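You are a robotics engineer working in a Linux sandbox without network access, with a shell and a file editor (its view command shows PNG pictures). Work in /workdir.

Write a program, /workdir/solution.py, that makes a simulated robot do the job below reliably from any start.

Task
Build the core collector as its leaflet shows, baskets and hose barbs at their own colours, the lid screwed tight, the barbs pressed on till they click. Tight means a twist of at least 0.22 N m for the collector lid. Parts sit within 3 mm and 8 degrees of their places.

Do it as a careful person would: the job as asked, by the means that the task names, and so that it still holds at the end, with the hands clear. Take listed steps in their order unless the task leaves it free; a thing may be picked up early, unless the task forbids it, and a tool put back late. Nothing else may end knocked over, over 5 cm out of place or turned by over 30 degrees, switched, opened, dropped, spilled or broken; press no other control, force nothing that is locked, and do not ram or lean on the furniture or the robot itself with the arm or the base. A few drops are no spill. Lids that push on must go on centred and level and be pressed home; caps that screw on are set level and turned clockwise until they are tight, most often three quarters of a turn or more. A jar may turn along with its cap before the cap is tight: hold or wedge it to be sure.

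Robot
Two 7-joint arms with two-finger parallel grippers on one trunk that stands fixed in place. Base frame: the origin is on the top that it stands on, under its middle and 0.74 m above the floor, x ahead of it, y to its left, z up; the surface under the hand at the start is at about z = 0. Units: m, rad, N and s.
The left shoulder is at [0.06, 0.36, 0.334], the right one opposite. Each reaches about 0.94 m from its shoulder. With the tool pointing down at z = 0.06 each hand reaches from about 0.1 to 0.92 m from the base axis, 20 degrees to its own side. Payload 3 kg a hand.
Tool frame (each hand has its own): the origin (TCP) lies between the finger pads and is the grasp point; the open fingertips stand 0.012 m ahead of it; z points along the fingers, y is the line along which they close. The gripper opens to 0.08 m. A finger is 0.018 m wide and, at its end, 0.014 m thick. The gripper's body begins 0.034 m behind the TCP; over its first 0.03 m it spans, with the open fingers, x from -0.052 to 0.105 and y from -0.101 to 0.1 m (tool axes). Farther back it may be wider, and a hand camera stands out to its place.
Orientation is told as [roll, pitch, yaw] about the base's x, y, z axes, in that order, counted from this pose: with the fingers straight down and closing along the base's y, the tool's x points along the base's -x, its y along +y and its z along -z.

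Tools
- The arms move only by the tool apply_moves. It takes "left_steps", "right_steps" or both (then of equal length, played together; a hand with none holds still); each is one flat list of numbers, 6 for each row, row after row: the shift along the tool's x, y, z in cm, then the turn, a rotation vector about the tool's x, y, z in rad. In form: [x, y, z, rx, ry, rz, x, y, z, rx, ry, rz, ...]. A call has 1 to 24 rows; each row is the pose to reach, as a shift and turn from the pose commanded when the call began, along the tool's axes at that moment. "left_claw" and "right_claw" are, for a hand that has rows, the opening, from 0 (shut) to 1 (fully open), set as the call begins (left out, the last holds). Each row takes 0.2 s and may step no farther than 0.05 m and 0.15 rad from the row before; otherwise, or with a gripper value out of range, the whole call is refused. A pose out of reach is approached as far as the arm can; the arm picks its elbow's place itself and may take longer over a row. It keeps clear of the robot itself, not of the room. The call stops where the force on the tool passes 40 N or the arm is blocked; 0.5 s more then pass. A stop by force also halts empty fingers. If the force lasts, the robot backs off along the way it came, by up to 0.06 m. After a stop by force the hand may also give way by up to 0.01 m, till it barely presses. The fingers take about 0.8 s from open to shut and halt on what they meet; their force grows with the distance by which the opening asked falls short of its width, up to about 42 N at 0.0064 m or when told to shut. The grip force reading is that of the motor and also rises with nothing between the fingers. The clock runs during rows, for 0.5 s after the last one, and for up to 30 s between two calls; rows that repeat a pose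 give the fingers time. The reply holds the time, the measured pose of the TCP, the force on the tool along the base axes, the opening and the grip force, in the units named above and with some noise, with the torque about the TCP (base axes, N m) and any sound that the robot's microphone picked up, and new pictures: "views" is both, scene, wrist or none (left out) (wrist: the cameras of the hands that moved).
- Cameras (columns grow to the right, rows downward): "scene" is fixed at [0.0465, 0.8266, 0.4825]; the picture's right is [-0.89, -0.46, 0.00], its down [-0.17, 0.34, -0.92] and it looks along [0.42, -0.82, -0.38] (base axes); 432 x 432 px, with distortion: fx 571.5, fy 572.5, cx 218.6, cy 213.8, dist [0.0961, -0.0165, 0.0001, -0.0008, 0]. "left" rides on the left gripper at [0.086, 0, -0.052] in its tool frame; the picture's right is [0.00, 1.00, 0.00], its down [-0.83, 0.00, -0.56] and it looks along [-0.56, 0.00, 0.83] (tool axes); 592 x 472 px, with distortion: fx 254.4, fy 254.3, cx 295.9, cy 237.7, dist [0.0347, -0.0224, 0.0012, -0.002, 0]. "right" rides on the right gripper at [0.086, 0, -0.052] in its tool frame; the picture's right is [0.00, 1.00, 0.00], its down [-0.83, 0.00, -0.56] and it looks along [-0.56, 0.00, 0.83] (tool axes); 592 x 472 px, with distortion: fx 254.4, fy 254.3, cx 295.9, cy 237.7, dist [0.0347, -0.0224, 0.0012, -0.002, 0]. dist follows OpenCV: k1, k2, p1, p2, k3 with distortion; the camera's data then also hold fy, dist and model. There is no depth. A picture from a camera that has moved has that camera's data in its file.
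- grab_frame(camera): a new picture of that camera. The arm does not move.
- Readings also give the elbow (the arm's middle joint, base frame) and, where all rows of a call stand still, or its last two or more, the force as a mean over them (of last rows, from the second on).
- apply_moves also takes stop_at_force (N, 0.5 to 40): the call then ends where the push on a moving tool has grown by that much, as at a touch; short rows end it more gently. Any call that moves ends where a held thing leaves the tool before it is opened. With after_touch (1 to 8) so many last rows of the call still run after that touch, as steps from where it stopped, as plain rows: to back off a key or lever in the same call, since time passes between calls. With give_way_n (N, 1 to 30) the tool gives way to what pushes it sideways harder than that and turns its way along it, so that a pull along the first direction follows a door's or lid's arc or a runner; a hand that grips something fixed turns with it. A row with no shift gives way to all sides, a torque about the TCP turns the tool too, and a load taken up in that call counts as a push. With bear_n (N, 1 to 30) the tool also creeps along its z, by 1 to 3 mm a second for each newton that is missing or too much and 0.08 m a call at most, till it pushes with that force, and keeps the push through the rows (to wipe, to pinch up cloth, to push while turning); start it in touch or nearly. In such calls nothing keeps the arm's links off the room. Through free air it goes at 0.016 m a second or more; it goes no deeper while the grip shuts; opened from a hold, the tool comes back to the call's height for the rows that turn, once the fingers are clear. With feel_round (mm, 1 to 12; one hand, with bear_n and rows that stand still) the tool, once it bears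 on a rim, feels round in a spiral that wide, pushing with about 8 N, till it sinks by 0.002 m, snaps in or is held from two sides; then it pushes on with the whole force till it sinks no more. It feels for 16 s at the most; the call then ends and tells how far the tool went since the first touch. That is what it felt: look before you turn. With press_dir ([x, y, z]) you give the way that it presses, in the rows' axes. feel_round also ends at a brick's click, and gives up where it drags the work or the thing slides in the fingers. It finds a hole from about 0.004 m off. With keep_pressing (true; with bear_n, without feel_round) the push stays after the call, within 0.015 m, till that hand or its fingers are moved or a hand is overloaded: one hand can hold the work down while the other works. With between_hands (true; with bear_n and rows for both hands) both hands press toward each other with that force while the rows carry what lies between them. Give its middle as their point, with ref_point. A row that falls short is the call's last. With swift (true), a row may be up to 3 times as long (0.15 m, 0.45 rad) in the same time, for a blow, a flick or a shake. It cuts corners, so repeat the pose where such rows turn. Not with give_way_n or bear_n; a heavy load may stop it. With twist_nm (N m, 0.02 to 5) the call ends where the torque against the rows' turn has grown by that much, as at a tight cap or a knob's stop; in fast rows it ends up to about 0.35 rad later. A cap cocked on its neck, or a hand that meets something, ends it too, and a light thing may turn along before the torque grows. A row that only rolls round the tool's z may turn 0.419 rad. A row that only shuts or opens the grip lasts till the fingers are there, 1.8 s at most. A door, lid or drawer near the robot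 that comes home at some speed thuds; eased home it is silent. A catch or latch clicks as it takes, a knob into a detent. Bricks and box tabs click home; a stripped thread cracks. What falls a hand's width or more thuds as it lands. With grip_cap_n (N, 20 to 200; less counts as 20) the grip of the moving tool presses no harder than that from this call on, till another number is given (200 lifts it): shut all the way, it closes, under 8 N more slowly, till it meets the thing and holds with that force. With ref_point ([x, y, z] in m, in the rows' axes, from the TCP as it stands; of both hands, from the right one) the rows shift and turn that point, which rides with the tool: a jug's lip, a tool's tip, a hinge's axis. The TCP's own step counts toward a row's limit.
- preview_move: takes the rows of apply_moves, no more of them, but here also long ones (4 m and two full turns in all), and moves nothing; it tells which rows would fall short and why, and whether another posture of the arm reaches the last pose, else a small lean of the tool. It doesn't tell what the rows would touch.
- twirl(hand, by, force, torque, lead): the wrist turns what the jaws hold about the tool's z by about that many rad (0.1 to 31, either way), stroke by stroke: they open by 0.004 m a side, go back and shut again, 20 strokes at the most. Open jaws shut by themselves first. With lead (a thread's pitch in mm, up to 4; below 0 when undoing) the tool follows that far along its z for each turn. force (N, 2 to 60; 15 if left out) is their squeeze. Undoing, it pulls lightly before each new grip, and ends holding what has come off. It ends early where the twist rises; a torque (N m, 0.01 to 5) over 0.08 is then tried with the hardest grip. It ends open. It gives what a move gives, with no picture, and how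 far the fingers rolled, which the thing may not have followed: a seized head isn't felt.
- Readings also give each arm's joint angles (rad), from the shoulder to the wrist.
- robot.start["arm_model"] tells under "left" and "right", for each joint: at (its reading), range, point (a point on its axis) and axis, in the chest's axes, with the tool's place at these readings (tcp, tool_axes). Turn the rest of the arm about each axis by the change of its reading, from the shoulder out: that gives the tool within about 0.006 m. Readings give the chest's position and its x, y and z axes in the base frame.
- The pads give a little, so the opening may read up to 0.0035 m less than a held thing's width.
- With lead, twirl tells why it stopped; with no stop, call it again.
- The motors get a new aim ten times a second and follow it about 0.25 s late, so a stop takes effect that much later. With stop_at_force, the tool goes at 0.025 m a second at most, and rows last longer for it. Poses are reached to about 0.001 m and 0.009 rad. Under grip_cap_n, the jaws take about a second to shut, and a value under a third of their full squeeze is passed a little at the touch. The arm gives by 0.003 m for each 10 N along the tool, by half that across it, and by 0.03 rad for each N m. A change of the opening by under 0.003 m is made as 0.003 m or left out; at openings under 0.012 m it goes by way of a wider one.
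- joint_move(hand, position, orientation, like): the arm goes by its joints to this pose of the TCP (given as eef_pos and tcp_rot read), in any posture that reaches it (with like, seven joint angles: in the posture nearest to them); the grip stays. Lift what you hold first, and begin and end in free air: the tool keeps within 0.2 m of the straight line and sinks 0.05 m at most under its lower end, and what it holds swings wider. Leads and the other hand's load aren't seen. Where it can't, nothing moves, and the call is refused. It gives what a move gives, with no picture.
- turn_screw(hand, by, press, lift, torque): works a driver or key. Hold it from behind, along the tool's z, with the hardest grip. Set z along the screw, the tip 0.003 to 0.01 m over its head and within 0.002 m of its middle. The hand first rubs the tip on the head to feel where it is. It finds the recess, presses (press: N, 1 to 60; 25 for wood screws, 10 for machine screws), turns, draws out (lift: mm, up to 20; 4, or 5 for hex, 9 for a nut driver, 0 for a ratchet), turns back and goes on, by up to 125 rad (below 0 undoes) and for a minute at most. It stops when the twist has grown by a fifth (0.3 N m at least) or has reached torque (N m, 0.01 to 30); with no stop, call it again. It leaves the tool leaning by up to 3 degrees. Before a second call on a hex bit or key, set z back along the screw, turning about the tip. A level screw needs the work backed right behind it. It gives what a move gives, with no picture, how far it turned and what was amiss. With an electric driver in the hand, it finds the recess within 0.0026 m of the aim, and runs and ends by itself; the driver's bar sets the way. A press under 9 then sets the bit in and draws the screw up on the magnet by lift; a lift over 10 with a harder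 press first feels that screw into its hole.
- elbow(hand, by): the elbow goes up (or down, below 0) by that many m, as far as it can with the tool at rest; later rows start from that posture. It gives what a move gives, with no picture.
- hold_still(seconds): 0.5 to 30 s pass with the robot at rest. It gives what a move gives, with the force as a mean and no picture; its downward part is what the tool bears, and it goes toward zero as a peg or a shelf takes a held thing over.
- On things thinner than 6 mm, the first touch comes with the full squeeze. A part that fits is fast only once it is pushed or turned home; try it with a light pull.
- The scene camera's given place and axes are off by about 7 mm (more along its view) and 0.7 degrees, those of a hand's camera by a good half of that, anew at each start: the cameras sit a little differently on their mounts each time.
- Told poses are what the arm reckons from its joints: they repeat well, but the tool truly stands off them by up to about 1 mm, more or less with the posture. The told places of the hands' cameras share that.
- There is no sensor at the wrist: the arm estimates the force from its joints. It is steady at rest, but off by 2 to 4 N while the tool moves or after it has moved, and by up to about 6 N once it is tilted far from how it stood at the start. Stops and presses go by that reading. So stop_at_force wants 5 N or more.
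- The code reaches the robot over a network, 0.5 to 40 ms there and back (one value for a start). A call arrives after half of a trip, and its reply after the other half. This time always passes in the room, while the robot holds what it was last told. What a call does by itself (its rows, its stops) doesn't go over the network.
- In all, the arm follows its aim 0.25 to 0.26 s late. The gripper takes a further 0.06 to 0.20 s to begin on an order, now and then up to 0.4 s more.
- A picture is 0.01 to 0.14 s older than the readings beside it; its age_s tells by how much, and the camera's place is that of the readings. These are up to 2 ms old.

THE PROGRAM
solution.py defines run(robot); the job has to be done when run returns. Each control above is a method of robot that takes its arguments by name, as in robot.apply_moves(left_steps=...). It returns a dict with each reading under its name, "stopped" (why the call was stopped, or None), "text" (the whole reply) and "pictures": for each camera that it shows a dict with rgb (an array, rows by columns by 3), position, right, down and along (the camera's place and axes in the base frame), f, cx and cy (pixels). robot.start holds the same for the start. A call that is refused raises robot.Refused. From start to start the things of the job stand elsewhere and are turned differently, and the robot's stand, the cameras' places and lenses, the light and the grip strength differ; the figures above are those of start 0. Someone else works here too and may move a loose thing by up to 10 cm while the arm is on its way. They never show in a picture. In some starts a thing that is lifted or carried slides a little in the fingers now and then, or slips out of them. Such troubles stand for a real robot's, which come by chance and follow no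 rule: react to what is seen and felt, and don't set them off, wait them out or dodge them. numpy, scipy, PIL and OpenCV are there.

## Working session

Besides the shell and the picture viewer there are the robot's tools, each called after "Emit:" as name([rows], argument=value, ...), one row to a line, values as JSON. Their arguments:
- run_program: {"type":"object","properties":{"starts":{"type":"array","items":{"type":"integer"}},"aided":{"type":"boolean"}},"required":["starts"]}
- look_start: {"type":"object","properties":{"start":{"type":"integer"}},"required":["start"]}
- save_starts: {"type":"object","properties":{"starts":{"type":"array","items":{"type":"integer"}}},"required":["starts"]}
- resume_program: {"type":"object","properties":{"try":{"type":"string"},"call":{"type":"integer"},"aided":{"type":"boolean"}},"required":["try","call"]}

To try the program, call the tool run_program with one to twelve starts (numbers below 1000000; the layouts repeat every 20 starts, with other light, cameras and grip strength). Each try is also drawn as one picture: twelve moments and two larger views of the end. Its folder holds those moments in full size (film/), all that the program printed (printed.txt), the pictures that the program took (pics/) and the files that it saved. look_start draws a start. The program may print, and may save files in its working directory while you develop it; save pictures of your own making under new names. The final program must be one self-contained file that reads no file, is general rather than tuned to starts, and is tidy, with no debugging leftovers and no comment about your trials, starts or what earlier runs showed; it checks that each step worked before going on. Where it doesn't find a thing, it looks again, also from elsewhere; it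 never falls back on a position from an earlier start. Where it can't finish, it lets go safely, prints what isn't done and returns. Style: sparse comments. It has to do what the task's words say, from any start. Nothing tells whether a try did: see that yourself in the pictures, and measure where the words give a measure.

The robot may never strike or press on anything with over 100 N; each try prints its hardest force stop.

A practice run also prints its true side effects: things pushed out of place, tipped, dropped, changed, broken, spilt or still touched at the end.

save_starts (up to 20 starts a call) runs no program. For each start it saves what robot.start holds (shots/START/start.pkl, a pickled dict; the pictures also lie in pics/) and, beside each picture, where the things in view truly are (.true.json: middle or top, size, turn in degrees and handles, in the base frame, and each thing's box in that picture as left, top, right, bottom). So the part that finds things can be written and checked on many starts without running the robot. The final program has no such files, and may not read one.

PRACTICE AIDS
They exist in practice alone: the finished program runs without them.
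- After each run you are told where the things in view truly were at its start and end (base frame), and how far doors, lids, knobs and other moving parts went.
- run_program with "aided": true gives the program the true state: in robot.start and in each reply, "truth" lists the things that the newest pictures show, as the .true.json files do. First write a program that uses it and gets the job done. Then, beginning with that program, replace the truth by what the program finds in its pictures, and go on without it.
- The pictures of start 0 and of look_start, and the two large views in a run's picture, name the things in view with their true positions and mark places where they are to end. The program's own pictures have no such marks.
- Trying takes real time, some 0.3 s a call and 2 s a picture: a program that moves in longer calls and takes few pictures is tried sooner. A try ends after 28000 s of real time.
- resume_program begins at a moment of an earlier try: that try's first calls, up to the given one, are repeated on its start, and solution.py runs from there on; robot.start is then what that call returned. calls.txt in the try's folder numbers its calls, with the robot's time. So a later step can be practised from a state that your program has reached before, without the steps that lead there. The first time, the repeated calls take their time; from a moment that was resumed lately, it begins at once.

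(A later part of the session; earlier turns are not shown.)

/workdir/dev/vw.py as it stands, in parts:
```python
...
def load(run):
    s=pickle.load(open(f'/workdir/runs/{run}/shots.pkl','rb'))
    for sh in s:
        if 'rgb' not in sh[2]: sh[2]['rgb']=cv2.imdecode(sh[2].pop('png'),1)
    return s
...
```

View /workdir/runs/071_start52000/film.png

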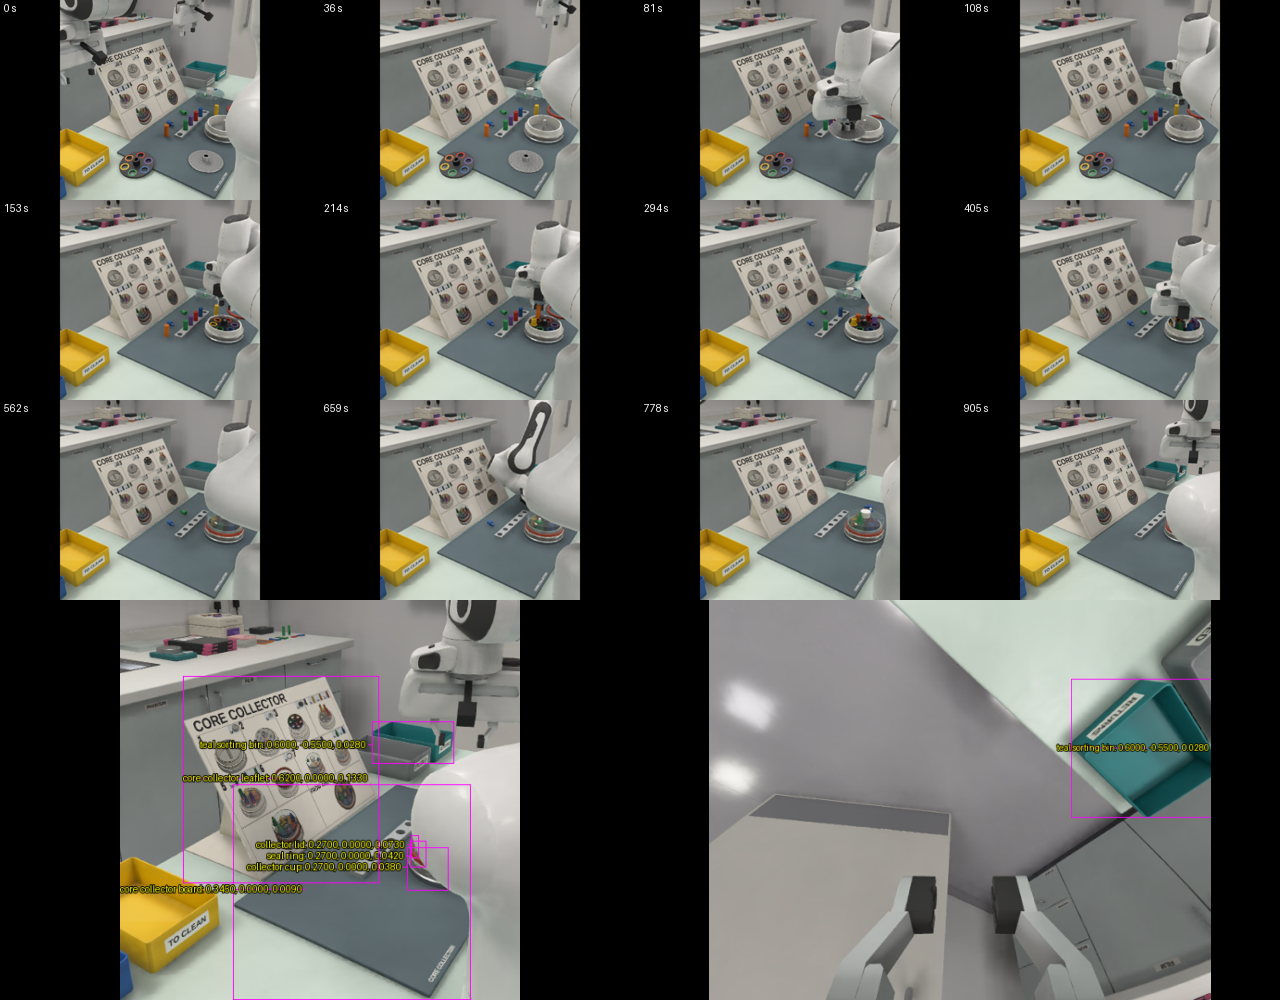

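```bash
cd /workdir; cat dev/mont.py; ls runs/071_start52000/pics/*.png | xargs -n1 basename | tr '\n' ' '; echo; cat runs/071_start58130/printed.txt; awk 'NR>1{d=$2-p; if(d>1.9 && d<3.2) printf "%s:%.1f ", $1, d} {p=$2}' runs/071_start58130/calls.txt | cut -c1-900
```

```text
import sys, cv2, numpy as np, glob
run=sys.argv[1]; ids=sys.argv[2].split(','); cols=int(sys.argv[3]); sc=float(sys.argv[4])
box=[int(v) for v in sys.argv[5].split(',')] if len(sys.argv)>5 else None
ims=[]
for i in ids:
    f=glob.glob(f'/workdir/runs/{run}/pics/{i}_*.png')[0]
    im=cv2.imread(f)
    if box: im=im[box[1]:box[3],box[0]:box[2]]
    im=cv2.resize(im,None,fx=sc,fy=sc,interpolation=cv2.INTER_CUBIC)
    cv2.putText(im,f.split('/')[-1],(4,14),0,0.5,(0,255,255),1)
    ims.append(im)
while len(ims)%cols: ims.append(ims[0]*0)
cv2.imwrite('/workdir/v/a.png',np.vstack([np.hstack(ims[k:k+cols]) for k in range(0,len(ims),cols)]))
000_left.png 000_right.png 000_scene.png 003_left.png 004_right.png 010_left.png 012_left.png 015_left.png 018_left.png 026_right.png 029_right.png 031_right.png 034_right.png 039_right.png 041_right.png 054_right.png 058_right.png 070_right.png 075_right.png 080_right.png 082_right.png 093_right.png 096_right.png 107_right.png 111_right.png 116_right.png 118_right.png 128_right.png 131_right.png 140_right.png 145_right.png 149_right.png 151_right.png 160_right.png 164_right.png 174_right.png 178_right.png 182_right.png 185_right.png 193_right.png 197_right.png 206_right.png 210_right.png 214_right.png 216_right.png 225_right.png 228_right.png 267_right.png 271_right.png 275_right.png 277_right.png 286_right.png 289_right.png 298_right.png 302_right.png 306_right.png 308_right.png 317_right.png 320_right.png 331_right.png 335_right.png 343_left.png 345_left.png 357_left.png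 358_right.png 362_left.png 364_left.png 374_left.png 377_left.png 388_left.png 393_left.png 399_right.png 401_right.png 412_right.png 415_right.png 460_right.png 462_right.png 466_right.png 468_right.png 484_right.png 486_right.png 507_left.png 509_left.png 519_left.png 522_left.png 531_left.png 533_left.png 537_left.png 539_left.png 560_right.png 562_right.png 583_left.png 585_left.png 593_left.png 596_left.png 618_left.png 620_left.png 622_left.png 
The collector is built.
5:2.3 6:2.1 11:3.0 13:3.0 17:1.9 18:2.7 23:2.9 25:3.0 34:2.9 40:2.0 50:2.7 56:2.5 61:2.2 66:3.0 71:1.9 87:2.5 90:2.6 97:2.2 102:1.9 105:2.2 117:2.6 120:1.9 127:2.2 135:2.2 146:2.5 149:1.9 156:2.1 164:2.1 177:2.5 180:2.3 182:2.8 183:2.8 189:2.1 197:2.1 209:2.5 219:2.4 227:2.1 239:2.5 249:2.2 257:2.1 268:2.5 279:3.2 302:2.5 307:2.1 312:2.1 336:3.1 341:2.0 342:3.1 347:2.6 361:2.6 369:3.1 382:2.5 399:1.9 404:2.6 407:2.7 412:3.1 419:2.3 420:2.3 430:3.2 437:2.1 438:2.3 441:2.5 443:2.5 448:3.1 454:2.1 463:2.5 481:2.6 486:2.3 
```

```bash
cd /workdir; python3 - <<'EOF'
import glob, json, cv2, numpy as np
cups={52000:(.27,0),53021:(.27,0),54043:(.27,0),55064:(.27,0),56087:(.22,0),57108:(.27,-.1),58130:(.27,-.05),59152:(.27,0),60173:(.27,-.1),61197:(.27,.1),62219:(.27,0),63226:(.27,.05)}
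def crop(f,c,z):
    d=json.load(open(f[:-3]+'json')); im=cv2.imread(f)
    v=np.array([c[0],c[1],z])-d['position']; w=v@d['along']
    u=d['cx']+d['f']*(v@d['right'])/w; t=d['cy']+d['f']*(v@d['down'])/w
    h=int(d['f']*0.085/w)
    im=cv2.getRectSubPix(im,(2*h,2*h),(float(u),float(t)))
    return cv2.resize(im,(300,300),interpolation=cv2.INTER_CUBIC)
ends=[]
for s,c in cups.items():
    fs=sorted(glob.glob(f'runs/071_start{s}/pics/*.png'))
    im=crop(fs[-2],c,0.07); cv2.putText(im,f"{s} {fs[-2].split('/')[-1][:3]}",(4,14),0,0.5,(0,255,255),1); ends.append(im)
cv2.imwrite('v/ends71.png',np.vstack([np.hstack(ends[k:k+4]) for k in (0,4,8)]))
ims=[crop(glob.glob(f'runs/071_start52000/pics/{i}_*.png')[0],cups[52000],0.05) for i in ('335','393','460','622')]
cv2.imwrite('v/b52000.png',np.hstack(ims))
EOF
```

```text
(no output)
```

View /workdir/v/ends71.png

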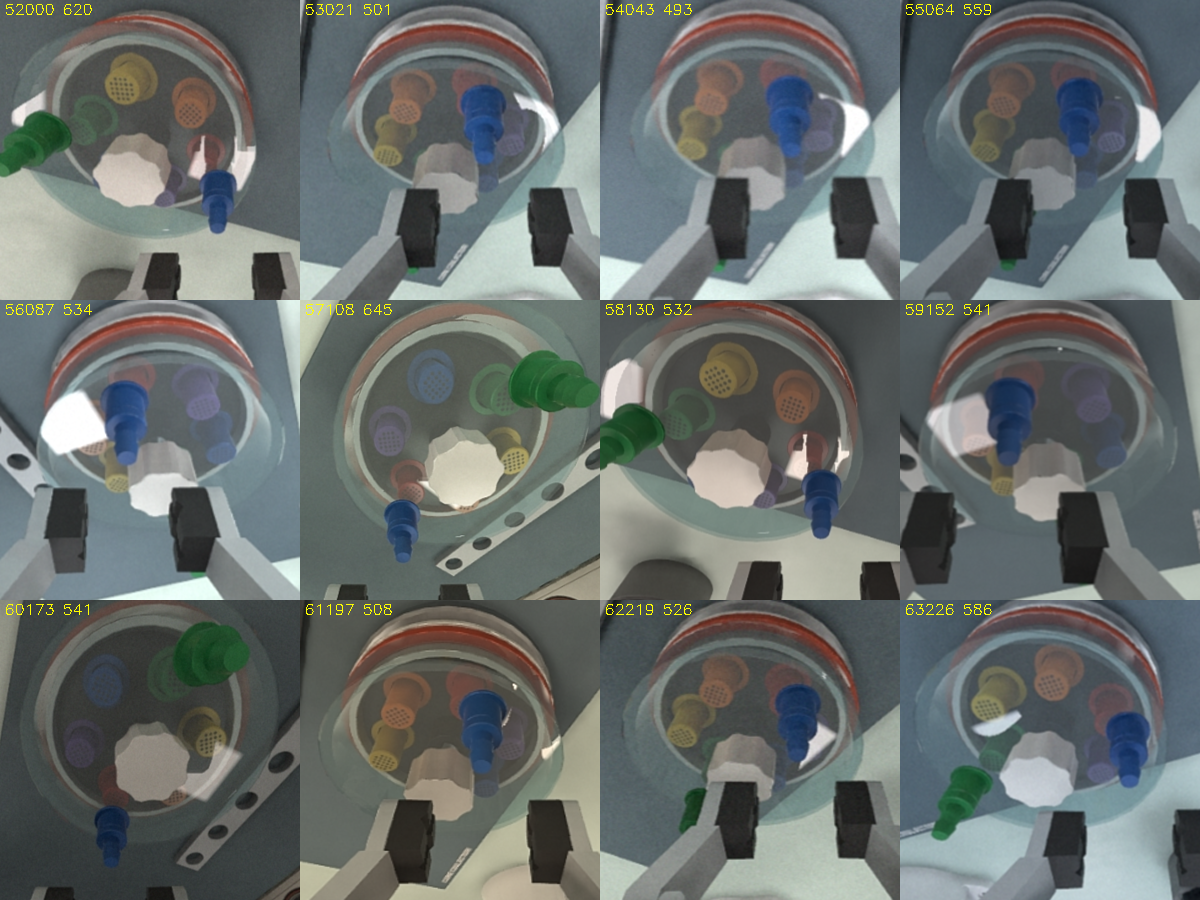

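View /workdir/v/b52000.png

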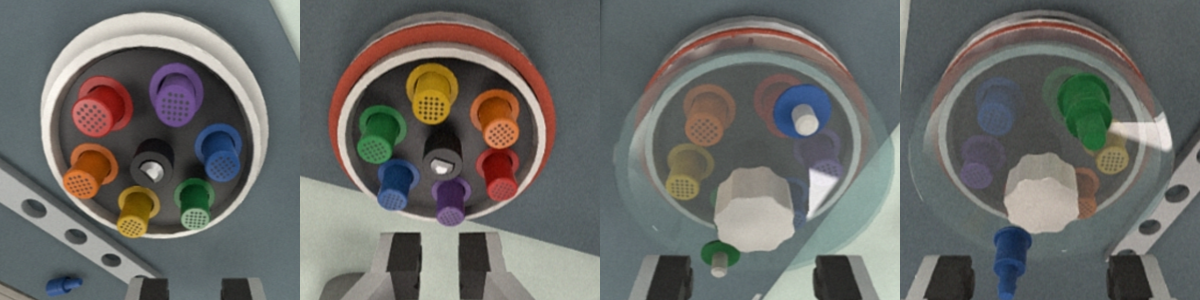

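```bash
cd /workdir; cmp solution.py runs/071_start63226/solution.py && echo "identical to tested"; grep -nE 'open\(|pickle|truth|#dev|imwrite|imread|np\.(load|save)' solution.py | wc -l; python3 -m py_compile solution.py && wc -l solution.py
```

```text
identical to tested
0
1536 solution.py
```

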